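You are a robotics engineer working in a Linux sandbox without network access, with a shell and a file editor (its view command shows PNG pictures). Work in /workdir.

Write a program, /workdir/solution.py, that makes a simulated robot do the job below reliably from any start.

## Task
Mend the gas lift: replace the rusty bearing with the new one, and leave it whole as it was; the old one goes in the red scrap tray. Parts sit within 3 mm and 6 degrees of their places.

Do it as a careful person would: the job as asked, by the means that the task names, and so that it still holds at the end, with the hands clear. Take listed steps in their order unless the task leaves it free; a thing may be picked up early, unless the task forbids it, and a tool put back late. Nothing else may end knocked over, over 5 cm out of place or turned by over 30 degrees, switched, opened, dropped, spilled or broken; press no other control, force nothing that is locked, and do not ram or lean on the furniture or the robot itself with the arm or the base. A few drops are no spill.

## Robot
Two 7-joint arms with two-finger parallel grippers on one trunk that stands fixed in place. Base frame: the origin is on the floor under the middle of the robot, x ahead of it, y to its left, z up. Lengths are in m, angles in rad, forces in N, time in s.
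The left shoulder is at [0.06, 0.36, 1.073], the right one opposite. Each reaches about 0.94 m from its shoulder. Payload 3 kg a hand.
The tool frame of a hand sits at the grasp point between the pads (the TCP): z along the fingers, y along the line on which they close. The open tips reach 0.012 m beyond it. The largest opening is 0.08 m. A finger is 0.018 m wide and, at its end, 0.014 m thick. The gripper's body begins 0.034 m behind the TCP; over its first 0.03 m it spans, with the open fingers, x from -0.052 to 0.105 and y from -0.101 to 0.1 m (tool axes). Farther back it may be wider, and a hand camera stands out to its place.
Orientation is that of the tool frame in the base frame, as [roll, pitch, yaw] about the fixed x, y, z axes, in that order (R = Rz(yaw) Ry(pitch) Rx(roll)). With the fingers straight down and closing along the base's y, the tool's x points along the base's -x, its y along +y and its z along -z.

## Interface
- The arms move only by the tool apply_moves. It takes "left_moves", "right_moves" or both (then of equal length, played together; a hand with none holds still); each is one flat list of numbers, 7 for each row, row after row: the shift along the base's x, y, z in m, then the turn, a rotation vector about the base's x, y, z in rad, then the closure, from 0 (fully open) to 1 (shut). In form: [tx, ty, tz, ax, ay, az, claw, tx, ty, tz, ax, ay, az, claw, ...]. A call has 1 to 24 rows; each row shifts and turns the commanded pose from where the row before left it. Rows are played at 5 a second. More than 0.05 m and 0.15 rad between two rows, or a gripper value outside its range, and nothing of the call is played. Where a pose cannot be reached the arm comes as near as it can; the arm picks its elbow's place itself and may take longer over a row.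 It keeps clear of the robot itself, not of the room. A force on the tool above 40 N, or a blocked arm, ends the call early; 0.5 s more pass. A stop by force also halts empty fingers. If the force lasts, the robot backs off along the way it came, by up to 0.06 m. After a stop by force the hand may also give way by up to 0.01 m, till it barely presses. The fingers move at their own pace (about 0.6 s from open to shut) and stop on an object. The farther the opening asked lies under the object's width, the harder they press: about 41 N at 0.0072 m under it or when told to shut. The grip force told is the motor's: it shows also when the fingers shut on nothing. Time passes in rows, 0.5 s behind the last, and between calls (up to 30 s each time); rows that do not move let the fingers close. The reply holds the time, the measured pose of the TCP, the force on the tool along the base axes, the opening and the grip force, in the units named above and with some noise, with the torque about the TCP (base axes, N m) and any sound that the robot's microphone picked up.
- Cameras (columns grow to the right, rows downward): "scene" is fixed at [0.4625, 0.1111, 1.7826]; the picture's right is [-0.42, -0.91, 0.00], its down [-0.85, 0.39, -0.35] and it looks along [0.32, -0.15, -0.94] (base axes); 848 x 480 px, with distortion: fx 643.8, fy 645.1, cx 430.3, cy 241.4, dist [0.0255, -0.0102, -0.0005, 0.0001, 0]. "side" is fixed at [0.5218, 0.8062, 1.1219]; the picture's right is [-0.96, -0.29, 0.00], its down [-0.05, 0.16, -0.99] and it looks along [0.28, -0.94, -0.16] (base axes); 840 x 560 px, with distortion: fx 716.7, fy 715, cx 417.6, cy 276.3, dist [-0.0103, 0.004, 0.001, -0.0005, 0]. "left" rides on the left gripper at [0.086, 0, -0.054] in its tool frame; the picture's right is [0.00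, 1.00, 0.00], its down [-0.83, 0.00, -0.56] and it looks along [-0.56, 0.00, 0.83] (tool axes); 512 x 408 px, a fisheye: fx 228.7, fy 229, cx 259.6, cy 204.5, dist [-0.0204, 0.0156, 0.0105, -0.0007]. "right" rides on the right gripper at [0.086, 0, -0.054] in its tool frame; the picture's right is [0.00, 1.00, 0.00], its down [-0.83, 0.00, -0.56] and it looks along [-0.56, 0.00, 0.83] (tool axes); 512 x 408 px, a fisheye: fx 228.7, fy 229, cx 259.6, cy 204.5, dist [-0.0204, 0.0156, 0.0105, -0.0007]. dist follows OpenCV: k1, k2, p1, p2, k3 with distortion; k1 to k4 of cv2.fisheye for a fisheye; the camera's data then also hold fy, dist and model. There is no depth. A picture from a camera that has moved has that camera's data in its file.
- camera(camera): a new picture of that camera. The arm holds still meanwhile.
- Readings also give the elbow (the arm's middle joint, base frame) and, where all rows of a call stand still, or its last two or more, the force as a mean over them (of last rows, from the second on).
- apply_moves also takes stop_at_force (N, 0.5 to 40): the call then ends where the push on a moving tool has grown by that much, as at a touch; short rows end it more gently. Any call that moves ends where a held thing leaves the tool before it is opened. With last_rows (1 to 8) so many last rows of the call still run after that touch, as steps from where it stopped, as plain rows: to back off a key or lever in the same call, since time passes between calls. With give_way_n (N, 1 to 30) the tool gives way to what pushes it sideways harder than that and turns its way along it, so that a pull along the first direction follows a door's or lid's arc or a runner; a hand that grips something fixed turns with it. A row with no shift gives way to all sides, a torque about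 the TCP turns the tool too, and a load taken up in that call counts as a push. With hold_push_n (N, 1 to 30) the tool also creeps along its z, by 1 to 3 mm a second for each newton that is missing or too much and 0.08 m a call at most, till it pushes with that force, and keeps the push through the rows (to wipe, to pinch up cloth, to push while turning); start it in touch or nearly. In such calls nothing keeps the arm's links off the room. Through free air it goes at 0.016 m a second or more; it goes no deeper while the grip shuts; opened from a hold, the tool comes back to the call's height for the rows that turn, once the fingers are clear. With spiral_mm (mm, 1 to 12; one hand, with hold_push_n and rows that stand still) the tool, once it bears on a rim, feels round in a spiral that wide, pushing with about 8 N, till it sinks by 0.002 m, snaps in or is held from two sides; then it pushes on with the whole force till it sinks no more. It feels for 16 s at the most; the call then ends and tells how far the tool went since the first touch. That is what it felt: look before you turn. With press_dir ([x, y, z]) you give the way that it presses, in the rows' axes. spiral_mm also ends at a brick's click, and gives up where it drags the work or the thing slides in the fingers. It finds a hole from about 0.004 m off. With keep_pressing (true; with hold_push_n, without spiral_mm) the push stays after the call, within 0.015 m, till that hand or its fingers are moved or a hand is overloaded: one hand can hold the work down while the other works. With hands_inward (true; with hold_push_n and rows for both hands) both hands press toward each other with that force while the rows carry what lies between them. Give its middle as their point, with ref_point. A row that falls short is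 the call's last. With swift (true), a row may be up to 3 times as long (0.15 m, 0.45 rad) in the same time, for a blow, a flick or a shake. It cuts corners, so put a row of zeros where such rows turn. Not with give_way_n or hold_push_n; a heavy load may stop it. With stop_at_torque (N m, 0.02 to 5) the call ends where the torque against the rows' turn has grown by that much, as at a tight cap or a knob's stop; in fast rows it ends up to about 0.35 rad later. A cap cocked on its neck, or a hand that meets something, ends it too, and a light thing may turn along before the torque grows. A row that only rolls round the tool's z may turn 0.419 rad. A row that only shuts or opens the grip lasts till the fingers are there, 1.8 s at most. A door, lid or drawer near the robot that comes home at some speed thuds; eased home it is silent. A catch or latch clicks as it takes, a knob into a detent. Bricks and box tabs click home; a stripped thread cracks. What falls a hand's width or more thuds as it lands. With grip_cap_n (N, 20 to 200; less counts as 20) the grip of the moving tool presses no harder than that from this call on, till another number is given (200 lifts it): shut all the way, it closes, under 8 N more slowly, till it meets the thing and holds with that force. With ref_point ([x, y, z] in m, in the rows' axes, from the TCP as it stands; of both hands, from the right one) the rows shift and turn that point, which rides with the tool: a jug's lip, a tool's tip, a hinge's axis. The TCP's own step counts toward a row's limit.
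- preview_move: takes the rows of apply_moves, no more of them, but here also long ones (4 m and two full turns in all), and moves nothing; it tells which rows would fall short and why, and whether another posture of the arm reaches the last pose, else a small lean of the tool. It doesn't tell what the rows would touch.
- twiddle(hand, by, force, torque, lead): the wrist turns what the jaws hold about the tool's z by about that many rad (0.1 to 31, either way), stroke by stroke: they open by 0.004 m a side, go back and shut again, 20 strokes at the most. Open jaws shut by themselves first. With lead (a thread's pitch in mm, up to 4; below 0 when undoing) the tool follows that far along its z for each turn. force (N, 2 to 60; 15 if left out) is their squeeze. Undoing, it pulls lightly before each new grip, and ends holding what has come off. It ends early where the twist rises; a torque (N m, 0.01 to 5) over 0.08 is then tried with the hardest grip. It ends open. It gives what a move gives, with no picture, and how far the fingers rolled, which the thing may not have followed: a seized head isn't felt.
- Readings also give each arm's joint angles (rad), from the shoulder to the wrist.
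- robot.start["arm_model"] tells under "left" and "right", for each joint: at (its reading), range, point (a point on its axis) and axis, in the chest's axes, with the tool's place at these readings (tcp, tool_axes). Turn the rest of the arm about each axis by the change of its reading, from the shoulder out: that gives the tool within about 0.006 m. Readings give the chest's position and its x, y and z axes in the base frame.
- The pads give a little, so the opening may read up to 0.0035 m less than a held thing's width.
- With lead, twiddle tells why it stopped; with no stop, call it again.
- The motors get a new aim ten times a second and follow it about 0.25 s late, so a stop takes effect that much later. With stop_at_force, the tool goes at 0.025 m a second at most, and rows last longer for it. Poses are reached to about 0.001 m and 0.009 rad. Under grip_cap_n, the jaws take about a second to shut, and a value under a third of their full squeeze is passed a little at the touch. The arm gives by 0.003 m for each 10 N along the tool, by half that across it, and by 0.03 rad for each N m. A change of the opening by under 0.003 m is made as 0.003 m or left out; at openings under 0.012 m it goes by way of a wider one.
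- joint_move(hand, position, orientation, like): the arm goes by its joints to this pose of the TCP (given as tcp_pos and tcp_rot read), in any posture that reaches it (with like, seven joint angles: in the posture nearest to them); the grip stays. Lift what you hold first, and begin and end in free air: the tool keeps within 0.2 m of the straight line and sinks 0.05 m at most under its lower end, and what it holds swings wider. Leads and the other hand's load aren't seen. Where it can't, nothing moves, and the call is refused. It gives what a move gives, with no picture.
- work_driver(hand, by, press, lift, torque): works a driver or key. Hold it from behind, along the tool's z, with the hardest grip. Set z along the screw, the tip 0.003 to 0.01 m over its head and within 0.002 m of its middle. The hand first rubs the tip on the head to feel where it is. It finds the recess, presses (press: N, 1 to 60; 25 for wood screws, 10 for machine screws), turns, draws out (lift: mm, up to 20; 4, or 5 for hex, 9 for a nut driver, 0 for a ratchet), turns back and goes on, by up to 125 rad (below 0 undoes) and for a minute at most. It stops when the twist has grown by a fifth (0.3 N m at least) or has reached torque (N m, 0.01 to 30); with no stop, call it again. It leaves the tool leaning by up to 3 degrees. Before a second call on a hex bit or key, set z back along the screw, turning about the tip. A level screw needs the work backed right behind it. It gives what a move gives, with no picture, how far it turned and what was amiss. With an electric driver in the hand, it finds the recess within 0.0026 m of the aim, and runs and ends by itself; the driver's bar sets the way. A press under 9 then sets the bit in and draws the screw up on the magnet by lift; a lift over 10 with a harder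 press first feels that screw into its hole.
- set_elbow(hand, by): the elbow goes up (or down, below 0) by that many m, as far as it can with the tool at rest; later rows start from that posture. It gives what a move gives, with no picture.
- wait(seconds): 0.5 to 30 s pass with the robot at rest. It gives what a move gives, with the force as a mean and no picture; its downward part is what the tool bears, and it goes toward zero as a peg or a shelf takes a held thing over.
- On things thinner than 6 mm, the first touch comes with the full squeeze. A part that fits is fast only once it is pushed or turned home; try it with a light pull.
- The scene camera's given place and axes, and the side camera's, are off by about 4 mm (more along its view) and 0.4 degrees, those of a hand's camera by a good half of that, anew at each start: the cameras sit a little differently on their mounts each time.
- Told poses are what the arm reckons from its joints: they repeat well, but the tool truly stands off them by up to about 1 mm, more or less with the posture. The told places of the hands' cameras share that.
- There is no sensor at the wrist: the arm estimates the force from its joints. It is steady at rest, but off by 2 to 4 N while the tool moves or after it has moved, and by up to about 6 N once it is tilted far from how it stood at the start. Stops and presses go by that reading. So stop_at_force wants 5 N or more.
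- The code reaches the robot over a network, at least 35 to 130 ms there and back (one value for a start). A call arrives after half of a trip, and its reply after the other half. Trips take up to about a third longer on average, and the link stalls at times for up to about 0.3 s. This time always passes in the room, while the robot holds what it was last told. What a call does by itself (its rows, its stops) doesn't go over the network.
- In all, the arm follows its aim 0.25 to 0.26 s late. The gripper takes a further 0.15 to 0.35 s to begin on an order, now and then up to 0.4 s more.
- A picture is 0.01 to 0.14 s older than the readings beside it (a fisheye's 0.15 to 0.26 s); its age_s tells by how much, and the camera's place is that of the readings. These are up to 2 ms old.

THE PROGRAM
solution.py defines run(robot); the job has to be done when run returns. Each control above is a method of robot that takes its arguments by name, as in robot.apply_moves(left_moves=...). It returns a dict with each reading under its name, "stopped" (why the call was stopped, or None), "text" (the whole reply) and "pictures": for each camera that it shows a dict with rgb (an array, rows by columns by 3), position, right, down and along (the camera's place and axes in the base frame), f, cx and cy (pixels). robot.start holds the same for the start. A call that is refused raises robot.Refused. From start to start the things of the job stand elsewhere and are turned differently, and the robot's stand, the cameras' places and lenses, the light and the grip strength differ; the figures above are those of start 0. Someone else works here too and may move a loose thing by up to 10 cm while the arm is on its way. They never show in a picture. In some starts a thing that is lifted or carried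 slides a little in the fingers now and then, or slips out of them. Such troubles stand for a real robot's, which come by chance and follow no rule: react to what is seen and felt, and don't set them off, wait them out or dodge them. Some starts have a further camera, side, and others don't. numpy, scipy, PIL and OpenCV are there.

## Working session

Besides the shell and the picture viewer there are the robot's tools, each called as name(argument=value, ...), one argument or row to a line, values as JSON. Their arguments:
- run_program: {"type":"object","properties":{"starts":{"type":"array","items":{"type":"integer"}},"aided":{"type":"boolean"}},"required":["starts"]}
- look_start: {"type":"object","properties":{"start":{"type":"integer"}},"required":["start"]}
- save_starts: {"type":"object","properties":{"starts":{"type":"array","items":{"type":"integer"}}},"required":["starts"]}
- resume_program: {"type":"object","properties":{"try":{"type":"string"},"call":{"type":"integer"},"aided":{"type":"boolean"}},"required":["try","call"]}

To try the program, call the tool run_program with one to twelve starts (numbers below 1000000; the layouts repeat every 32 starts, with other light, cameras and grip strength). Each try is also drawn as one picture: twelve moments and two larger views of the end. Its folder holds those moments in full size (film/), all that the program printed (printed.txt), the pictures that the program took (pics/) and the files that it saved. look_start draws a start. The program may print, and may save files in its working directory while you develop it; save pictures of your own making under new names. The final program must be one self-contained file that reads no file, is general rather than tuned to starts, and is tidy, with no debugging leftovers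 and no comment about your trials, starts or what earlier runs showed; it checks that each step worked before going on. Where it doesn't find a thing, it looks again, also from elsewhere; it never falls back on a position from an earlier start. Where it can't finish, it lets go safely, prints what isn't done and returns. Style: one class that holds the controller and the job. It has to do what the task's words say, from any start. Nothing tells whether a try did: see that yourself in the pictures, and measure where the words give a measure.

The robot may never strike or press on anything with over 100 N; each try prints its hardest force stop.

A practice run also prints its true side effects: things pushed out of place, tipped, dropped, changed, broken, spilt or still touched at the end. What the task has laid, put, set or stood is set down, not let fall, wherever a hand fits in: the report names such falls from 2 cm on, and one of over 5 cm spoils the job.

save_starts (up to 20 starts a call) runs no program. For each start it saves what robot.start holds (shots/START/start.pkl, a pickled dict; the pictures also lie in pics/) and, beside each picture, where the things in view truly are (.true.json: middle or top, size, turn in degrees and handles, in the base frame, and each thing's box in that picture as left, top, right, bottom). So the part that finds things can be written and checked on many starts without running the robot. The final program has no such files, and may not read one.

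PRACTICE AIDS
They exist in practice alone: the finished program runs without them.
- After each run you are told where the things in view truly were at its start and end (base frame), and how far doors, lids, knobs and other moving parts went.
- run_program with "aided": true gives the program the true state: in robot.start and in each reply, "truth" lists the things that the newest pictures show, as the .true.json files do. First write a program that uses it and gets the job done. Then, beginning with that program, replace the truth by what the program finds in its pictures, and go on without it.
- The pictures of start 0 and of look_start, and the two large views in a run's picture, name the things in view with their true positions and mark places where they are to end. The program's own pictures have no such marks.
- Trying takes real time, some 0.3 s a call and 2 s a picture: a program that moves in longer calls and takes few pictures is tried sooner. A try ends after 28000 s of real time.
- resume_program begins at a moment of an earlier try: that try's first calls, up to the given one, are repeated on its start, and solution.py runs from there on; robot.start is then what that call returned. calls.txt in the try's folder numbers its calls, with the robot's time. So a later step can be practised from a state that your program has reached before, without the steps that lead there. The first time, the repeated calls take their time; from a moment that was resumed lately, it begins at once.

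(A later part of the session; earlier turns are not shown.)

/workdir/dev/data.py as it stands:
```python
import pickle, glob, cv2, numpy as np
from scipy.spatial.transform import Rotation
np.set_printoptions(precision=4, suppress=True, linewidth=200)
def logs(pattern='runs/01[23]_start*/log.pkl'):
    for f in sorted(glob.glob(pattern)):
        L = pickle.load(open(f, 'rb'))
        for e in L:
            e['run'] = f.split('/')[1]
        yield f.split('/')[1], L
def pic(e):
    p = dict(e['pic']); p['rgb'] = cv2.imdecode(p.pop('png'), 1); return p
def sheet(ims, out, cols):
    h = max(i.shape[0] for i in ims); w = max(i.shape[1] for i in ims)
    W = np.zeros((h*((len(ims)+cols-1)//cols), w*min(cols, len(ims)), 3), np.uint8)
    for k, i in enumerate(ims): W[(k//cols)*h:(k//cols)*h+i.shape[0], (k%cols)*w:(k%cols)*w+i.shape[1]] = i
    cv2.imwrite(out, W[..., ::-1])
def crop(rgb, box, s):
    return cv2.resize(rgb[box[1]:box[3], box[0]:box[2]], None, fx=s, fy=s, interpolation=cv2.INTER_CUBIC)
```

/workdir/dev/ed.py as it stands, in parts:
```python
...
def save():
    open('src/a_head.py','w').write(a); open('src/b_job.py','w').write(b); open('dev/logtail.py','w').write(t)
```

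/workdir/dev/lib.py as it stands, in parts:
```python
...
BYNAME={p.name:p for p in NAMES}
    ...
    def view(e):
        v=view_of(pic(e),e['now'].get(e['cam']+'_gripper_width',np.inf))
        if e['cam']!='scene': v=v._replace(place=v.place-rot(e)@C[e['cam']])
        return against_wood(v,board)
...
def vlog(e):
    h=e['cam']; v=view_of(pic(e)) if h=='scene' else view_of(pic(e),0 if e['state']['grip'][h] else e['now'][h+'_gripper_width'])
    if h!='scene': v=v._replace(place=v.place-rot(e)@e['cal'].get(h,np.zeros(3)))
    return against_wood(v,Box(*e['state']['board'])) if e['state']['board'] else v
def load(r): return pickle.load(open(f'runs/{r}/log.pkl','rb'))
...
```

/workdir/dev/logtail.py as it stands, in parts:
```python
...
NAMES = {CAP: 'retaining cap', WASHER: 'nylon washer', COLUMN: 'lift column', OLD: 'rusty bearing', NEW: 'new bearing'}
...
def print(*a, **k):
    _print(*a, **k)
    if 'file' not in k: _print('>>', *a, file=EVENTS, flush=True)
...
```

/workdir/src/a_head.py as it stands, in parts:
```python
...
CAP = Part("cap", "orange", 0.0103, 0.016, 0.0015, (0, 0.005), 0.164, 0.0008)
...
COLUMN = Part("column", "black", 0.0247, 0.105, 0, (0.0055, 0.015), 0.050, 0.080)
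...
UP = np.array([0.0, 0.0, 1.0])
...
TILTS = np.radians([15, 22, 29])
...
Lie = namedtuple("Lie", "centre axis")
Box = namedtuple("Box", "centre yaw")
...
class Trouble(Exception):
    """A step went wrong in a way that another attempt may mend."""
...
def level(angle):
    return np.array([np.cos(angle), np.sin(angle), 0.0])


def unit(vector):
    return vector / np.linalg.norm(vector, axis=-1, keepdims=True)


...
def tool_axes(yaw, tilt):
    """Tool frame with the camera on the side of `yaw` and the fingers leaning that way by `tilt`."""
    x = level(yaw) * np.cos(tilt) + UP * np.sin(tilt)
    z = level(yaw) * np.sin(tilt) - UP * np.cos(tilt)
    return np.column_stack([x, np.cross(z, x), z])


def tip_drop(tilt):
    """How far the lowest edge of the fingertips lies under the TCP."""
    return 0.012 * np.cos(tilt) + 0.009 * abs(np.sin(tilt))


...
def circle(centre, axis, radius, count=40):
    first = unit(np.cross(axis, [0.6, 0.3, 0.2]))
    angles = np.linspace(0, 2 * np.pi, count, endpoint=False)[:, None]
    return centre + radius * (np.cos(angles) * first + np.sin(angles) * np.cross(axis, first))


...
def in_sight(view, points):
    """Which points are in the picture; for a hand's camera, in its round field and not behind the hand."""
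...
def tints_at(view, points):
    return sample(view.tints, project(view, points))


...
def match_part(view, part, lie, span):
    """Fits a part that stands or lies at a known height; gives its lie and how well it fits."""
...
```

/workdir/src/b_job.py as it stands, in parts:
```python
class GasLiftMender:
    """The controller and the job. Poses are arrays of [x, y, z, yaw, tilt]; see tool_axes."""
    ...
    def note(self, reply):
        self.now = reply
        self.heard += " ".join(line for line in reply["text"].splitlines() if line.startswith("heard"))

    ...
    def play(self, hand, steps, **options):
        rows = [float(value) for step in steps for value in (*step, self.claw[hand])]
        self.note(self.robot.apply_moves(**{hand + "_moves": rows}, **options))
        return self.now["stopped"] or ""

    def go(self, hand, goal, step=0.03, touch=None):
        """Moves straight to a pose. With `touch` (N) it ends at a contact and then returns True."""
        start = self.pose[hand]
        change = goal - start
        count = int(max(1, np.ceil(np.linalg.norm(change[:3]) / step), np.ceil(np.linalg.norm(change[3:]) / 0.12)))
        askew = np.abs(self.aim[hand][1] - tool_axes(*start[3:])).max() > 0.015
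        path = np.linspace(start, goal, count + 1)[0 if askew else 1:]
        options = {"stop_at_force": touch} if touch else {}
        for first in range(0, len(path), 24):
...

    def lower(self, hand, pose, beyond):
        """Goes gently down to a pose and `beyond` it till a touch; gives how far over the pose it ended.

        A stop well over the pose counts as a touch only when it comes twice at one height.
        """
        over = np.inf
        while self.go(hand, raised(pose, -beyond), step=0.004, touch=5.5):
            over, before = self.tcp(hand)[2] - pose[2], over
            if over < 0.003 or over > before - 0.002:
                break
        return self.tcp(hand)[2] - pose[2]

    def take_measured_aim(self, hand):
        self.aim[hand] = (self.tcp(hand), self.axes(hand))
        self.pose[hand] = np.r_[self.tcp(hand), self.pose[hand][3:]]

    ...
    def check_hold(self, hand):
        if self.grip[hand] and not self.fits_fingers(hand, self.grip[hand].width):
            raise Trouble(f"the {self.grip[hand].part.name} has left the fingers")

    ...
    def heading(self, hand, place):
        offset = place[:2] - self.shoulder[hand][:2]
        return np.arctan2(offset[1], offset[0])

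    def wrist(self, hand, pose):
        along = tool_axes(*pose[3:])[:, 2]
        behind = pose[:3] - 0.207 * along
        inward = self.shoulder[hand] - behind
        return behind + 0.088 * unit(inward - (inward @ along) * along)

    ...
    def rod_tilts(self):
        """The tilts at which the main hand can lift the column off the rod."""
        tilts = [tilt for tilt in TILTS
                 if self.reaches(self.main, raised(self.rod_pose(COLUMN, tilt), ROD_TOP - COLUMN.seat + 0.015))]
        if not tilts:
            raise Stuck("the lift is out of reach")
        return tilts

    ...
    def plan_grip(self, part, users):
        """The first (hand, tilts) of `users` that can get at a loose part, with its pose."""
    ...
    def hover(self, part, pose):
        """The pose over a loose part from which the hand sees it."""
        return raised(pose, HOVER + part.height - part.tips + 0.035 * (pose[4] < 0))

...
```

View /workdir/v/a.png

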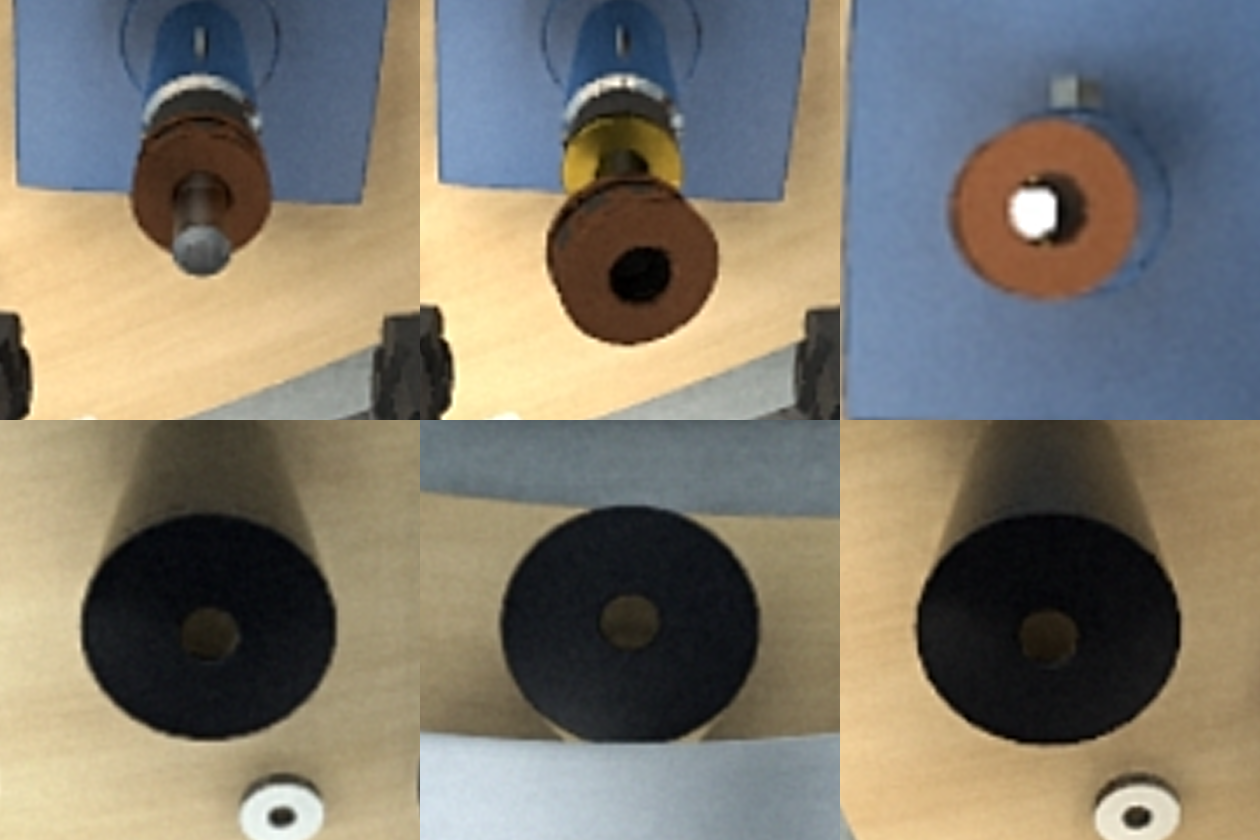

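```bash
cd /workdir && cat dev/mock.py | head -70; cat dev/fallen.py; grep -l preview dev/*.py; grep -rh -i "preview" runs/*/printed.txt | head -5; grep -n "preview" -A3 dev/cal*.py dev/e*.py | head -30
```

```text
exec(open('dev/lib.py').read()); exec(open('src/b_job.py').read())
import copy
def layouts():
    out=[]
    for i in range(32):
        S=pickle.load(open(f'shots/{i}/start.pkl','rb')); v=view_of(S['pictures']['scene']); T={}
        for f in glob.glob(f'shots/{i}/pics/*.true.json'):
            j=json.load(open(f)); T.update({t['name']:t for t in (j if isinstance(j,list) else j['things'])})
        b=find_board(v,np.array([.7,0,.773]))
        if b is None: b=Box(np.array([.734,.004,0]),np.pi/2)
        if not all(k in T for k in('clamped gas cylinder','red scrap tray','new bearing')): print('skip',i); continue
        S.pop('pictures'); c=T['clamped gas cylinder']; y=T['red scrap tray']
        out.append((i,S,np.r_[b.centre[:2],.749],b.yaw,np.r_[c['centre'][:2],.769],np.radians(c['yaw']),np.r_[y['top'][:2],.771],np.radians(y['yaw']),np.array(T['new bearing']['centre'])))
    return out
try: LAY=pickle.load(open('dev/layouts.pkl','rb'))
except FileNotFoundError: LAY=layouts(); pickle.dump(LAY,open('dev/layouts.pkl','wb'))
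class R:
    Refused=KeyError
    def __init__(s,S): s.start=copy.deepcopy(S)
class Mock(GasLiftMender):
    def __init__(s,lay):
        i,S,bc,by,cc,cy,tc,ty,n=lay; super().__init__(R(S)); s.lay=lay; s.trace=[]; s.hook=None; s.tight=1
    def survey(s):
        i,S,bc,by,cc,cy,tc,ty,n=s.lay; s.board=Box(bc,by); s.base=Box(cc,cy); s.tray=Box(tc,ty); s.loose[NEW]=Lie(n,UP)
        s.main=min(SIDE,key=lambda h:apart(s.shoulder[h],cc)-.2*apart(s.shoulder[h],tc)); s.camera_error=dict.fromkeys(SIDE,0)
    def go(s,h,goal,step=0,touch=None):
        if np.linalg.norm(s.wrist(h,goal)-s.shoulder[h])>.722: s.trace.append('SHORT%s%s'%(h[0],goal.round(2))); s.failed_poses.append((h,goal)); raise Trouble('short')
        s.pose[h]=goal; s.now[h+'_tcp_pos']=goal[:3]; return bool(touch)
    def lower(s,h,pose,beyond): s.go(h,pose); return 0
    def pause(s,t): pass
    def straighten(s,h): pass
    def set_opening(s,h,w): s.ask_opening(h,w); s.now[h+'_gripper_width']=w if w else s.w
    def travel(s,h,goal):
        super().travel(h,goal)
        if not s.grip[h]: s.now[h+'_gripper_width']=MAX_OPENING*(1-s.claw[h])
    def shut_on(s,h,p,l):
        s.w=grip_width(p,l,s.pose[h]); s.trace.append('%s:%s%d/%d'%(p.name[:3],h[0],*np.degrees(s.pose[h][3:]))); return super().shut_on(h,p,l)
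    def see_loose(s,p,h):
        c,a=s.loose[p]; sym=p.holes[0]==p.holes[1]
        a=settled(p,a)
        s.loose[p]=Lie(np.r_[c[:2],s.ground(c)+(p.height/2 if a[2] else p.radius)],a)
    def look(s,h): return None
    def see_tray(s,h): s.look_down(h,s.tray.centre,.11)
    def see_table(s): pass
    def take_stock(s): pass
    def put_on(s):
        p=s.grip[s.main].part; pose=s.rod_pose(p,s.grip[s.main].tilt); s.travel(s.main,raised(pose,ROD_TOP+.02-p.seat)); s.go(s.main,pose); s.let_go(s.main); s.stack.append(p); s.cap_fast=p is CAP; s.go(s.main,s.over_rod(p))
    def advance(s):
        if s.hook: s.hook(s)
        return super().advance()
def trial(lay,hook=None):
    m=Mock(lay); m.hook=hook
    try: m.work(); return m,None
    except (Stuck,Trouble) as x: return m,str(x)
def scatter(part,rng,kind):
    def hook(m):
        if part in m.loose and (part is NEW or m.stack==MENDED[:MENDED.index(part)] if part is not OLD else True) and OLD not in m.stack and not hasattr(m,'put'):
            while True:
                c=m.board.centre+rng.uniform(-.32,.32)*level(m.board.yaw)+rng.uniform(-.16,.16)*m.away()
                if len(sys.argv)>4: c=m.rod(0)+np.r_[rng.normal(0,.07,2),0]
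                if len(sys.argv)>4 and apart(c,m.base.centre)<.05: continue
                a=level(rng.uniform(0,6.3)) if kind==0 else UP*kind
                l=Lie(np.r_[c[:2],m.ground(c)+(part.height/2 if kind else part.radius)],a)
                if distance_to_part((lambda P:P[P[:,2]>m.ground(c)+.002])(m.obstacles(but=part)),part,l)>.003: break
            m.loose[part]=l; m.put=l; m.trace=[]
    return hook
if __name__=='__main__':
    import builtins; rng=np.random.default_rng(0); pr=print; builtins.print=lambda *a:None
    if sys.argv[1]=='plain':
        for lay in LAY:
exec(open('dev/lib.py').read())
def fallen_views(pattern):
    for r,L in logs(pattern):
        for i,e in enumerate(L):
            if not e['state']['board']: continue
            for part in (CAP,COLUMN,NEW,OLD,WASHER):
                t=e['truth'].get(NAMES[part])
                if t and t['tilt']>45 and (t['tilt']<135 or part in(CAP,COLUMN)):
                    try: v=vlog(e)
                    except Trouble: continue
                    c=np.array(t['centre'])
                    if in_sight(v,c[None])[0]: yield r,i,e,part,t,v
def cut(e,v,c,rad,size=220):
    px=project(v,np.vstack([circle(c,UP,rad),c+UP*rad*.6])); lo,hi=px.min(0),px.max(0); m=(lo+hi)/2; w=(hi-lo).max()/2; s=size/(2*w)
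    return cv2.warpAffine(pic(e)['rgb'],np.array([[s,0,-(m[0]-w)*s],[0,s,-(m[1]-w)*s]]),(size,size),flags=cv2.INTER_CUBIC)
def label(im,t): cv2.putText(im,t,(2,12),0,.4,(255,255,0),1); return im
dev/e6.py
dev/e6.py:14:    print(robot.preview_move(left_moves=[0.05, -0.25, -0.2, 0, 0, 0, 0.3]))
```

```bash
cd /workdir && cat >> dev/lib.py <<'E'
def revive(cls,e):
    """A job object in the state of a log entry."""
    S=pickle.load(open('shots/0/start.pkl','rb')); S.update(e['now'])
    class R0: start=S; Refused=KeyError
    m=cls(R0()); s=e['state']; m.board,m.base,m.tray=Box(*s['board']),Box(*s['base']),Box(*s['tray']); m.main=s['main']; m.pose=dict(s['pose'])
    m.stack=[BYNAME[n] for n in s['stack']]; m.loose={BYNAME[n]:Lie(*l) for n,l in s['loose'].items()}; m.lost={BYNAME[n]:l for n,l in s['lost'].items()}
    return m
E
python3 - <<'E'
exec(open('dev/lib.py').read()); exec(open('src/b_job.py').read())
M=load('020_start20'); m=revive(GasLiftMender,M[20])
print(m.shoulder, m.loose[COLUMN], M[20]['now']['left_joint angles'])
h,t,p=m.plan_grip(COLUMN,[('left',m.rod_tilts())]); print(h,p[:3],np.degrees(p[3:]), np.linalg.norm(m.wrist(h,m.hover(COLUMN,p))-m.shoulder[h]))
for j in m.robot.start['arm_model']['left']['range']: print(j,end=' ')
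for e in M[18:]: print(e['n'],e['now']['left_joint angles'],np.degrees(e['state']['pose']['left'][3:]))
E
grep -h "row" runs/*/printed.txt | grep -i "would\|preview" | head -3 | cut -c1-700
```

```text
{'left': array([0.06  , 0.3599, 1.0731]), 'right': array([ 0.06  , -0.3601,  1.0731])} Lie(centre=array([0.8609, 0.1881, 0.8014]), axis=array([-0., -0., -1.])) [0.223, 0.799, 0.271, 1.267, -0.255, 0.841, -3.014]
left [0.8609 0.1881 0.8405] [-12.1087  76.    ] 0.6295331552920296
[-2.86234, 2.86234] [-1.72788, 1.72788] [-2.86234, 2.86234] [0.10472, 3.03687] [-2.86234, 2.86234] [-0.57596, 3.12414] [-3.64774, 2.07694] 143 [-0.169, -0.74, -0.049, 2.756, -0.047, 0.862, -3.105] [12.5288 15.    ]
149 [0.363, 0.836, 0.257, 1.599, -0.37, 0.483, -2.913] [-34.0005  15.    ]
161 [0.223, 0.799, 0.271, 1.267, -0.255, 0.841, -3.014] [-23.5717  15.    ]
168 [-0.476, 0.981, 1.319, 1.525, -1.089, 1.155, -2.616] [-24.4415  15.    ]
172 [-2.833, 0.831, 2.648, 2.738, -0.487, 0.948, -2.761] [12.5288 15.    ]
177 [-2.379, -1.016, 2.421, 1.36, -2.55, 0.298, 0.108] [ 2.8913 76.    ]
{'stopped': None, 'text': 'left hand would fall short: row 1 (row 1: the arm is stretched; short by 0.039 m and 0.0 rad; no clear posture reaches the last pose from here)', 'left hand would fall short': 'row 1 (row 1: the arm is stretched; short by 0.039 m and 0.0 rad; no clear posture reaches the last pose from here)', 'pictures': {}}
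{'stopped': None, 'text': 'left hand would fall short: row 2 (row 2: the arm is stretched; short by 0.084 m and 0.0 rad; no clear posture reaches the last pose from here)', 'left hand would fall short': 'row 2 (row 2: the arm is stretched; short by 0.084 m and 0.0 rad; no clear posture reaches the last pose from here)'}
```

```bash
cd /workdir && ls runs | tr '\n' ' '; echo; grep -H "left the tool\|left the fingers" runs/0{0,1}[0-9]_*/printed.txt runs/020*/events.txt 2>/dev/null | grep -v "Trying again: stopped\|014_\|015_\|016_\|017_\|018_\|019_" | cut -c1-200 | head -20; echo; grep -H "left the tool" runs/01[4-9]_*/printed.txt | cut -c1-170 | head
```

```text
003_start0 004_start0 005_start0 006_start0 007_start0 008_start0 009_start0 010_start0 011_start0 012_start1 012_start2 013_start10 013_start3 013_start4 013_start5 013_start6 013_start7 013_start8 013_start9 014_start1 014_start10 015_start0 015_start11 015_start12 015_start13 015_start14 015_start15 015_start4 015_start5 016_start14 016_start15 016_start16 016_start17 016_start18 016_start19 017_start16 018_start16 019_start14 019_start15 019_start16 019_start17 019_start18 019_start19 020_start20 020_start21 020_start22 020_start23 020_start24 020_start25 
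runs/005_start0/printed.txt:lift t=58.6 [0.8034 0.081  0.9841] F [-0.4, -0.5, 1.9] T [0.22, 0.02, -0.29] w 0.0163 g 0.2 stop stopped in row 12 (left hand): the held thing left the tool; the commanded 
runs/006_start0/printed.txt:lift t=64.8 [0.8032 0.0822 0.9636] F [-0.9, -0.1, 2.9] T [0.37, -0.09, -0.23] w 0.0228 g 0.0 stop stopped in row 3 (left hand): the held thing left the tool; the commanded 
runs/013_start4/printed.txt:   t=89 left [0.7271 0.0752 0.9504] F [-1.2, 0.6, 0.3] ['heard: thud']  stopped in row 7 (left hand): the held thing left the tool; the commanded pose is now the measured o
runs/013_start4/printed.txt:rusty bearing: stopped in row 7 (left hand): the held thing left the tool; the commanded pose is now the measured one
runs/020_start20/events.txt:  [67 t=108] left [0.7928 0.0385 0.9499] F [0.0, 0.1, -0.9] []  the held thing left the tool; the commanded pose is now the  
runs/020_start25/events.txt:  [67 t=105] left [0.7634 0.0403 0.9231] F [4.8, -1.0, -2.0] []  the held thing left the tool; the commanded pose is now the  
runs/020_start25/events.txt:  [87 t=135] left [0.761  0.0403 0.9494] F [1.9, 0.8, 0.1] []  the held thing left the tool; the commanded pose is now the  

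runs/016_start18/printed.txt:Trying again: stopped in row 1 (left hand): the held thing left the tool; the commanded pose is now the measured one
```

```bash
cd /workdir && sed -n 64,69p runs/020_start25/calls.txt; sed -n 85,88p runs/020_start25/calls.txt; cat > solution.py <<'E'
import numpy as np
np.set_printoptions(precision=1, suppress=True)
def run(robot):
    def show(tag, r):
        p = robot.camera(camera='left')
        t = [t for t in p.get('truth') or [] if t['name'] == 'rusty bearing']
        tcp = np.array(r['left_tcp_pos'])
        print(tag, tcp[2], 'w', r['left_gripper_width'], 'g', r['left_grasp_force'], 'F', r['left_wrist_force'], t and ((np.array(t[0]['centre']) - tcp) * 1000, t[0]['tilt'], t[0]['yaw']), (r['stopped'] or '')[:60])
    show('start', robot.start)
    for i in range(9):
        r = robot.apply_moves(left_moves=[0, 0, 0.007, 0, 0, 0, 1])
        show(i, r)
        if r['stopped']: break
    show('wait', robot.wait(seconds=5))
E
```

```text
64 98.4 s apply_moves
65 101.9 s apply_moves
66 103.2 s apply_moves
67 104.7 s apply_moves
68 106.7 s wait
69 108.5 s apply_moves
85 132.5 s apply_moves
86 133.8 s apply_moves
87 135.4 s apply_moves
88 137.5 s wait
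```

resume_program(
  try="020_start25",
  call=66,
  aided=true,
)

```text
start 25: the program ran to its end; ended at 116 s after 21 calls; force stops 0; side effects: lift bearing old is still touched; picture: runs/021_start25/film.png
truly, at the start (base frame, m): clamped gas cylinder middle [0.761, 0.041, 0.834], turned -118.0 degrees; new bearing middle [0.696, -0.22, 0.755], turned 51.0 degrees; lift column middle [0.761, 0.041, 0.851], turned -118.0 degrees; nylon washer middle [0.761, 0.041, 0.908], turned -118.0 degrees; retaining cap middle [0.761, 0.041, 0.921], turned -118.0 degrees; red scrap tray top [0.763, -0.132, 0.753], turned -176.0 degrees
truly, at the end (base frame, m): clamped gas cylinder middle [0.761, 0.041, 0.834], turned -118.0 degrees; rubber bumper middle [0.762, 0.041, 0.875], turned -118.0 degrees; brass spacer middle [0.762, 0.041, 0.885], turned -118.0 degrees; new bearing middle [0.696, -0.22, 0.755], turned 51.0 degrees; lift column middle [0.837, 0.192, 0.801], turned -106.0 degrees; nylon washer middle [0.704, 0.187, 0.753], turned -108.0 degrees; retaining cap middle [0.766, 0.2, 0.757], turned -120.0 degrees; rusty bearing middle [0.761, 0.041, 0.95], turned -120.0 degrees; red scrap tray top [0.763, -0.132, 0.753], turned -176.0 degrees; gas lift parts board middle [0.737, 0.001, 0.744], turned -88.0 degrees; scrap tray middle [0.763, -0.132, 0.76], turned -176.0 degrees; leaflet middle [1.018, 0.006, 0.873], turned -92.0 degrees
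start 0.9009 w 0.026 g 41.1 F [1.6, 0.9, 1.2] (array([-2.5,  0.3, -7.9]), 0, -118.0) 
0 0.907 w 0.0271 g 0.0 F [2.2, 1.0, 0.0] (array([ -1.5,   0.3, -14. ]), 0, -120.0) 
1 0.9147 w 0.0255 g 40.9 F [1.6, 0.7, 0.1] (array([ -1.4,   0.5, -13.7]), 0, -120.0) 
2 0.922 w 0.0255 g 41.2 F [0.8, 1.3, 0.1] (array([ -1.5,   0.1, -14. ]), 0, -120.0) 
3 0.9284 w 0.0255 g 40.6 F [0.7, 0.0, 0.1] (array([ -1.4,   0.4, -14.4]), 0, -120.0) 
4 0.9358 w 0.0255 g 40.4 F [0.5, 1.2, -1.2] (array([ -1.5,   0.3, -13.8]), 0, -120.0) 
5 0.9429 w 0.0255 g 40.6 F [-0.1, 0.8, -0.4] (array([ -2.3,   0.2, -13.9]), 0, -120.0) 
6 0.9495 w 0.0255 g 40.4 F [0.0, 1.8, -0.7] (array([ -2.4,   0.4, -13.5]), 0, -120.0) 
7 0.9563 w 0.0255 g 41.0 F [1.3, 1.0, -0.2] (array([ -2.4,   0.5, -14.3]), 0, -120.0) 
8 0.9639 w 0.0255 g 41.6 F [0.8, 0.9, 0.7] (array([ -2.3,   0.8, -13.9]), 0, -120.0) 
wait 0.9636 w 0.0255 g 40.9 F [1.0, 0.8, 1.1] (array([ -2.3,   0.7, -13.6]), 0, -120.0)
```

```bash
cd /workdir && cat dev/data.py | head -20; cat > dev/t6.py <<'E'
exec(open('dev/fallen.py').read())
def ends(view, part, lie):
    facing = unit(view.place - lie.centre) @ lie.axis
    end = lie.centre + np.sign(facing) * lie.axis * part.height / 2
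    hole, ring = (np.median(tints_at(view, circle(end, lie.axis, radius))[:, 2]) for radius in (0.65 * part.holes[1], (part.radius + part.holes[1]) / 2))
    return facing, hole, ring
rows={}
for r,L in logs('0[12][04-9]_*'):
    for i,e in enumerate(L):
        if not e['state']['board'] or e['cam']=='scene' or e['state']['grip'][e['cam']]: continue
        for part in (CAP,COLUMN):
            t=e['truth'].get(NAMES[part])
            if not t or (t['centre'][2]>.84): continue
            try: v=vlog(e)
            except Trouble: continue
            c=np.array(t['centre'])
            if not in_sight(v,c[None])[0] or np.linalg.norm(c-v.place)>.3: continue
            lying=45<t['tilt']<135
            fits=[match_part(v,part,Lie(c,a),.004) for a in ([level(k*np.pi/6) for k in range(6)] if lying else [UP if t['tilt']<45 else -UP])]
            lie,s=max(fits,key=lambda f:f[1])
            if s<.45: continue
            f,h,g=ends(v,part,lie)
            if abs(f)>.5: rows.setdefault((part.name,'lying' if lying else 'up' if t['tilt']<45 else 'down'),[]).append((round(g-h,2),round(np.exp(g)-np.exp(h),2)))
for k,v in rows.items():
    v=np.array(v); print(k,len(v), np.percentile(v,[0,5,50,95,100],axis=0).T.round(2).tolist() if len(v)>25 else sorted(np.float64(v).round(2).tolist()))
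E
python3 dev/t6.py
```

```text
import pickle, glob, cv2, numpy as np
from scipy.spatial.transform import Rotation
np.set_printoptions(precision=4, suppress=True, linewidth=200)
def logs(pattern='runs/01[23]_start*/log.pkl'):
    for f in sorted(glob.glob(pattern)):
        L = pickle.load(open(f, 'rb'))
        for e in L:
            e['run'] = f.split('/')[1]
        yield f.split('/')[1], L
def pic(e):
    p = dict(e['pic']); p['rgb'] = cv2.imdecode(p.pop('png'), 1); return p
def sheet(ims, out, cols):
    h = max(i.shape[0] for i in ims); w = max(i.shape[1] for i in ims)
    W = np.zeros((h*((len(ims)+cols-1)//cols), w*min(cols, len(ims)), 3), np.uint8)
    for k, i in enumerate(ims): W[(k//cols)*h:(k//cols)*h+i.shape[0], (k%cols)*w:(k%cols)*w+i.shape[1]] = i
    cv2.imwrite(out, W[..., ::-1])
def crop(rgb, box, s):
    return cv2.resize(rgb[box[1]:box[3], box[0]:box[2]], None, fx=s, fy=s, interpolation=cv2.INTER_CUBIC)
```

```bash
cd /workdir && sed -i "s#logs('0\[12\]\[04-9\]_\*')#logs('runs/0[12][04-9]_*/log.pkl')#" dev/t6.py && sed -i "s#if not e\['state'\]\['board'\] or#if 'state' not in e or not e['state']['board'] or#" dev/t6.py && python3 dev/t6.py; python3 - <<'E'
import pickle
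L=pickle.load(open('/workdir/runs/020_start25/log.pkl','rb'))
for k in ('brass spacer','rubber bumper','rusty bearing','new bearing','nylon washer','retaining cap'): print(k, L[-1]['truth'][k]['size'], L[-1]['truth'][k]['foot_top_z'])
E
```

```text
('cap', 'up') 76 [[-0.14, -0.13, -0.07, -0.01, 0.01], [-0.12, -0.11, -0.05, -0.01, 0.01]]
('column', 'up') 65 [[-0.21, -0.04, 0.02, 0.18, 0.2], [-0.04, -0.01, 0.0, 0.02, 0.02]]
('cap', 'lying') 5 [[0.11, 0.05], [0.12, 0.05], [0.31, 0.12], [0.35, 0.13], [0.38, 0.14]]
('cap', 'down') 41 [[0.31, 0.42, 1.66, 1.93, 2.09], [0.24, 0.26, 0.45, 0.55, 0.79]]
('column', 'lying') 1 [[1.53, 0.35]]
brass spacer [0.025, 0.024, 0.004] [0.883, 0.887]
rubber bumper [0.024, 0.023, 0.016] [0.867, 0.883]
rusty bearing [0.027, 0.026, 0.012] [0.91, 0.931]
new bearing [0.027, 0.026, 0.012] [0.749, 0.761]
nylon washer [0.032, 0.03, 0.008] [0.749, 0.757]
retaining cap [0.021, 0.02, 0.016] [0.749, 0.765]
```

```bash
cd /workdir && cat > solution.py <<'E'
import numpy as np
np.set_printoptions(precision=1, suppress=True)
def run(robot):
    def show(tag, r):
        p = robot.camera(camera='left')
        t = [t for t in p.get('truth') or [] if t['name'] == 'rusty bearing']
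        tcp = np.array(r['left_tcp_pos'])
        print(tag, r['time_s'], tcp[2], 'w', r['left_gripper_width'], 'g', r['left_grasp_force'], t and ((np.array(t[0]['centre']) - tcp) * 1000, t[0]['tilt']), (r['stopped'] or '')[:60])
    r = robot.apply_moves(left_moves=[0, 0, -0.006, 0, 0, 0, 0.4] + [0, 0, 0, 0, 0, 0, 1] * 2)
    show('shut', r)
    r = robot.apply_moves(left_moves=[0, 0, 0.0108, 0, 0, 0, 1] * 5)
    show('up', r)
    for i in range(3):
        if r['stopped']: break
        r = robot.apply_moves(left_moves=[-0.01, 0, 0, 0, 0, 0, 1] * 6)
        show(i, r)
E
```

```text
(no output)
```

resume_program(
  try="020_start25",
  call=65,
  aided=true,
)

```text
start 25: the program ran to its end; ended at 111 s after 10 calls; force stops 0; side effects: lift bearing old is still touched; picture: runs/022_start25/film.png
truly, at the start (base frame, m): clamped gas cylinder middle [0.761, 0.041, 0.834], turned -118.0 degrees; new bearing middle [0.696, -0.22, 0.755], turned 51.0 degrees; lift column middle [0.761, 0.041, 0.851], turned -118.0 degrees; nylon washer middle [0.761, 0.041, 0.908], turned -118.0 degrees; retaining cap middle [0.761, 0.041, 0.921], turned -118.0 degrees; red scrap tray top [0.763, -0.132, 0.753], turned -176.0 degrees
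truly, at the end (base frame, m): clamped gas cylinder middle [0.761, 0.041, 0.834], turned -118.0 degrees; rubber bumper middle [0.761, 0.041, 0.875], turned -118.0 degrees; brass spacer middle [0.761, 0.041, 0.885], turned -118.0 degrees; new bearing middle [0.696, -0.22, 0.755], turned 51.0 degrees; lift column middle [0.837, 0.192, 0.801], turned -106.0 degrees; nylon washer middle [0.704, 0.187, 0.753], turned -108.0 degrees; retaining cap middle [0.766, 0.2, 0.757], turned -120.0 degrees; rusty bearing middle [0.582, 0.041, 0.935], turned -120.0 degrees; red scrap tray top [0.763, -0.132, 0.753], turned -176.0 degrees; gas lift parts board middle [0.737, 0.001, 0.744], turned -88.0 degrees; scrap tray middle [0.763, -0.132, 0.76], turned -176.0 degrees; leaflet middle [1.018, 0.006, 0.873], turned -92.0 degrees
shut 103.9 0.8945 w 0.0262 g 41.0 (array([-2.1,  0.2, -1.5]), 0) 
up 105.5 0.9489 w 0.0255 g 40.5 (array([ -1.9,   0. , -12.9]), 1) 
0 107.4 0.9483 w 0.0255 g 41.0 (array([ -2.3,  -0.3, -13.3]), 1) 
1 109.2 0.9482 w 0.0255 g 40.6 (array([ -2. ,   0. , -13.2]), 1) 
2 111.0 0.9484 w 0.0255 g 40.4 (array([ -1.4,   0. , -13.4]), 1)
```

```bash
cd /workdir && cat src/a_head.py src/b_job.py > solution.py && cat >> solution.py <<'E'
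np.set_printoptions(precision=2, suppress=True)
def run(robot):
    m = GasLiftMender(robot); h = 'left'
    m.pose[h][3:] = np.radians([2.9, 76]); m.claw[h] = .2
    def show(t): print(t, m.tcp(h), m.now[h + '_joint angles'], m.now[h + '_elbow'], m.now['time_s'], m.now['stopped'])
    def pv(goal):
        a = m.aim[h]; r = robot.preview_move(left_moves=[float(v) for v in (*(goal[:3] - a[0]), *Rotation.from_matrix(tool_axes(*goal[3:]) @ a[1].T).as_rotvec(), .2)])
        return {k: v for k, v in r.items() if k not in ('pictures', 'stopped')}
    show('start')
    place = m.shoulder[h] + [0.36, 0.08, 0.02]; goal = np.r_[place, m.heading(h, place), TILTS[0]]
    print(pv(goal))
    try: m.go(h, np.r_[m.pose[h][:3] + [-.1, 0, .12], m.pose[h][3], .8])
    except Trouble as x: print(x)
    show('back')
    m.note(robot.joint_move(hand=h, position=goal[:3].tolist(), orientation=Rotation.from_matrix(tool_axes(*goal[3:])).as_euler('xyz').tolist(), like=[-0.157, -0.74, -0.058, 2.758, -0.052, 0.862, -3.101]))
    show('joint'); m.pose[h] = goal; m.take_measured_aim(h)
    print(pv(goal + [.2, 0, 0, 0, 0]))
    for x, y in ((.62, .25), (.72, .2), (.82, .2), (.72, 0), (.82, .0)):
        out = []
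        for roll in (-15, 0, 30, 60, 90, 120):
            p = np.array([x, y, .83]); pose = np.r_[p, m.heading(h, p) + np.radians(roll), np.radians(76)]
            r = pv(pose); out.append('%d:%s/%.2f' % (roll, 'X' if 'row' in r['text'] and 'short by' in r['text'] else 'ok', np.linalg.norm(m.wrist(h, pose) - m.shoulder[h])))
        print(x, y, *out)
E
```

```text
(no output)
```

resume_program(
  try="020_start20",
  call=181,
)

```text
start 20: the program crashed; ended at 288 s after 2 calls; force stops 0; side effects: none; picture: runs/023_start20/film.png
truly, at the start (base frame, m): clamped gas cylinder middle [0.792, 0.041, 0.834], turned -94.0 degrees; new bearing middle [0.785, -0.07, 0.755], turned -180.0 degrees; lift column middle [0.792, 0.041, 0.851], turned -94.0 degrees; nylon washer middle [0.792, 0.041, 0.908], turned -94.0 degrees; retaining cap middle [0.792, 0.041, 0.921], turned -94.0 degrees; red scrap tray top [0.764, -0.158, 0.753], turned -92.0 degrees; scrap tray middle [0.764, -0.158, 0.76], turned -92.0 degrees
truly, at the end (base frame, m): clamped gas cylinder middle [0.792, 0.041, 0.834], turned -94.0 degrees; new bearing middle [0.791, 0.041, 0.893], turned 173.0 degrees; lift column middle [0.86, 0.188, 0.801], turned -85.0 degrees; nylon washer middle [0.728, 0.189, 0.753], turned -84.0 degrees; retaining cap middle [0.789, 0.19, 0.757], turned -98.0 degrees; rusty bearing middle [0.763, -0.159, 0.759], turned -101.0 degrees; red scrap tray top [0.764, -0.158, 0.753], turned -92.0 degrees; gas lift parts board middle [0.778, 0.033, 0.744], turned -91.0 degrees; leaflet middle [1.071, 0.06, 0.873], turned -88.0 degrees; scrap tray middle [0.764, -0.158, 0.76], turned -92.0 degrees
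start [0.86 0.19 0.91] [-2.676, -1.285, 2.316, 0.613, -2.29, -0.562, -0.072] [0.3719, 0.2709, 1.108] 288.0 None
{'text': 'left hand would fall short: row 1 (row 1: joint 5, 6 at its end (1 is at the shoulder); short by 0.196 m and 0.244 rad; another posture of the arm reaches the last pose)', 'left hand would fall short': 'row 1 (row 1: joint 5, 6 at its end (1 is at the shoulder); short by 0.196 m and 0.244 rad; another posture of the arm reaches the last pose)'}
Traceback (most recent call last):
  File "solution.py", line 1297, in run
    try: m.go(h, np.r_[m.pose[h][:3] + [-.1, 0, .12], m.pose[h][3], .8])
         ~~~~^^^^^^^^^^^^^^^^^^^^^^^^^^^^^^^^^^^^^^^^^^^^^^^^^^^^^^^^^^^
  File "solution.py", line 533, in go
    stopped = self.play(hand, steps, **options)
  File "solution.py", line 516, in play
    self.note(self.robot.apply_moves(**{hand + "_moves": rows}, **options))
              ~~~~~~~~~~~~~~~~~~~~~~^^^^^^^^^^^^^^^^^^^^^^^^^^^^^^^^^^^^^^
Refused: row 1 steps farther than a row can; nothing moved
```

```bash
cd /workdir && cat dev/ed.py && tail -25 solution.py | sed -n '/^np.set_print/,$p' > /tmp/exp.py && python3 - <<'E'
exec(open('dev/ed.py').read())
i=b.index('    def go(self'); j=b.index('    def lower(self')
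b=b[:i]+'''    def steps(self, hand, path, askew=0.0):
        """The shifts and turns that lead along poses from the present aim, and the aim at their end."""
        steps, aim = [], self.aim[hand]
        for pose, turn in zip(path, askew + np.zeros((len(path), 3))):
            place, axes = pose[:3], Rotation.from_rotvec(turn).as_matrix() @ tool_axes(*pose[3:])
            steps.append((*(place - aim[0]), *turn_between(aim[1], axes)))
            aim = place, axes
        return steps, aim

    def go(self, hand, goal, step=0.03, touch=None):
        """Moves straight to a pose. With `touch` (N) it ends at a contact and then returns True."""
        start = self.pose[hand]
        askew = turn_between(tool_axes(*start[3:]), self.aim[hand][1])
        turn = np.linalg.norm((goal - start)[3:]) + np.linalg.norm(askew)
        count = int(max(1, np.ceil(np.linalg.norm((goal - start)[:3]) / step), np.ceil(turn / 0.12)))
        path, askews = np.linspace(start, goal, count + 1), np.linspace(askew, np.zeros(3), count + 1)
        options = {"stop_at_force": touch} if touch else {}
        for first in range(1, count + 1, 24):
            poses = path[first:first + 24]
            steps, aim = self.steps(hand, poses, askews[first:first + 24])
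            stopped = self.play(hand, steps, **options)
            self.aim[hand], self.pose[hand] = aim, poses[-1]
            if stopped or "out of reach" in self.now["text"]:
                place, axes = self.tcp(hand), self.axes(hand)
                self.pose[hand] = min(np.linspace(start, poses[-1], 400), key=lambda pose: (
                    np.linalg.norm(pose[:3] - place) + 0.1 * np.linalg.norm(tool_axes(*pose[3:]) - axes)))
                if "on the row's line" in stopped:
                    self.aim[hand] = (self.pose[hand][:3], aim[1])
                    return True
                self.take_measured_aim(hand)
                if not stopped:
                    self.failed_poses.append((hand, goal))
                raise Trouble(stopped or f"the {hand} arm fell short")
            self.check_hold(hand)
        return False

'''+b[j:]
a=a.replace('''def tip_drop(tilt):''','''def turn_between(first, second):
    """The rotation vector that takes one frame to another."""
    return Rotation.from_matrix(second @ first.T).as_rotvec()


def tip_drop(tilt):''')
save()
E
cat src/a_head.py src/b_job.py /tmp/exp.py > solution.py; python3 -m py_compile solution.py; head -3 /tmp/exp.py
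```

```text
a=open('src/a_head.py').read(); b=open('src/b_job.py').read(); t=open('dev/logtail.py').read()
def rep(s,old,new):
    assert s.count(old)==1,(s.count(old),old); return s.replace(old,new)
def between(s,start,end,new):
    assert s.count(start)==1,(s.count(start),start)
    i=s.index(start); j=s.index(end,i) if end else len(s); return s[:i]+new+s[j:]
def save():
    open('src/a_head.py','w').write(a); open('src/b_job.py','w').write(b); open('dev/logtail.py','w').write(t)
np.set_printoptions(precision=2, suppress=True)
def run(robot):
    m = GasLiftMender(robot); h = 'left'
```

resume_program(
  try="020_start20",
  call=181,
)

```text
start 20: the program ran to its end; ended at 298 s after 34 calls; force stops 0; side effects: none; picture: runs/024_start20/film.png
truly, at the start (base frame, m): clamped gas cylinder middle [0.792, 0.041, 0.834], turned -94.0 degrees; new bearing middle [0.785, -0.07, 0.755], turned -180.0 degrees; lift column middle [0.792, 0.041, 0.851], turned -94.0 degrees; nylon washer middle [0.792, 0.041, 0.908], turned -94.0 degrees; retaining cap middle [0.792, 0.041, 0.921], turned -94.0 degrees; red scrap tray top [0.764, -0.158, 0.753], turned -92.0 degrees; scrap tray middle [0.764, -0.158, 0.76], turned -92.0 degrees
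truly, at the end (base frame, m): clamped gas cylinder middle [0.792, 0.041, 0.834], turned -94.0 degrees; rubber bumper middle [0.792, 0.041, 0.875], turned -98.0 degrees; brass spacer middle [0.792, 0.041, 0.885], turned -98.0 degrees; new bearing middle [0.791, 0.041, 0.893], turned 173.0 degrees; lift column middle [0.86, 0.188, 0.801], turned -85.0 degrees; nylon washer middle [0.728, 0.189, 0.753], turned -84.0 degrees; retaining cap middle [0.789, 0.19, 0.757], turned -98.0 degrees; rusty bearing middle [0.763, -0.159, 0.759], turned -101.0 degrees; red scrap tray top [0.764, -0.158, 0.753], turned -92.0 degrees
start [0.86 0.19 0.91] [-2.676, -1.285, 2.316, 0.613, -2.29, -0.562, -0.072] [0.3719, 0.2709, 1.108] 288.0 None
{'text': 'left hand would fall short: row 1 (row 1: joint 5, 6 at its end (1 is at the shoulder); short by 0.196 m and 0.244 rad; another posture of the arm reaches the last pose)', 'left hand would fall short': 'row 1 (row 1: joint 5, 6 at its end (1 is at the shoulder); short by 0.196 m and 0.244 rad; another posture of the arm reaches the last pose)'}
back [0.76 0.19 1.03] [-2.269, -0.801, 2.169, 1.326, -2.423, -0.545, -0.087] [0.2789, 0.205, 1.2589] 290.5 None
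joint [0.42 0.44 1.09] [-0.11, -0.742, -0.103, 2.758, -0.099, 0.862, -3.061] [-0.0929, 0.3519, 1.361] 295.3 None
{'text': 'every row is in reach', 'every row is in reach': ''}
0.62 0.25 -15:X/0.40 0:X/0.41 30:ok/0.40 60:ok/0.45 90:ok/0.55 120:ok/0.65
0.72 0.2 -15:X/0.50 0:X/0.51 30:ok/0.50 60:ok/0.55 90:ok/0.65 120:X/0.75
0.82 0.2 -15:X/0.59 0:X/0.61 30:ok/0.59 60:ok/0.64 90:X/0.74 120:X/0.84
0.72 0 -15:X/0.57 0:X/0.58 30:ok/0.57 60:ok/0.62 90:ok/0.72 120:X/0.82
0.82 0.0 -15:X/0.65 0:X/0.67 30:ok/0.65 60:ok/0.70 90:X/0.80 120:X/0.91
```

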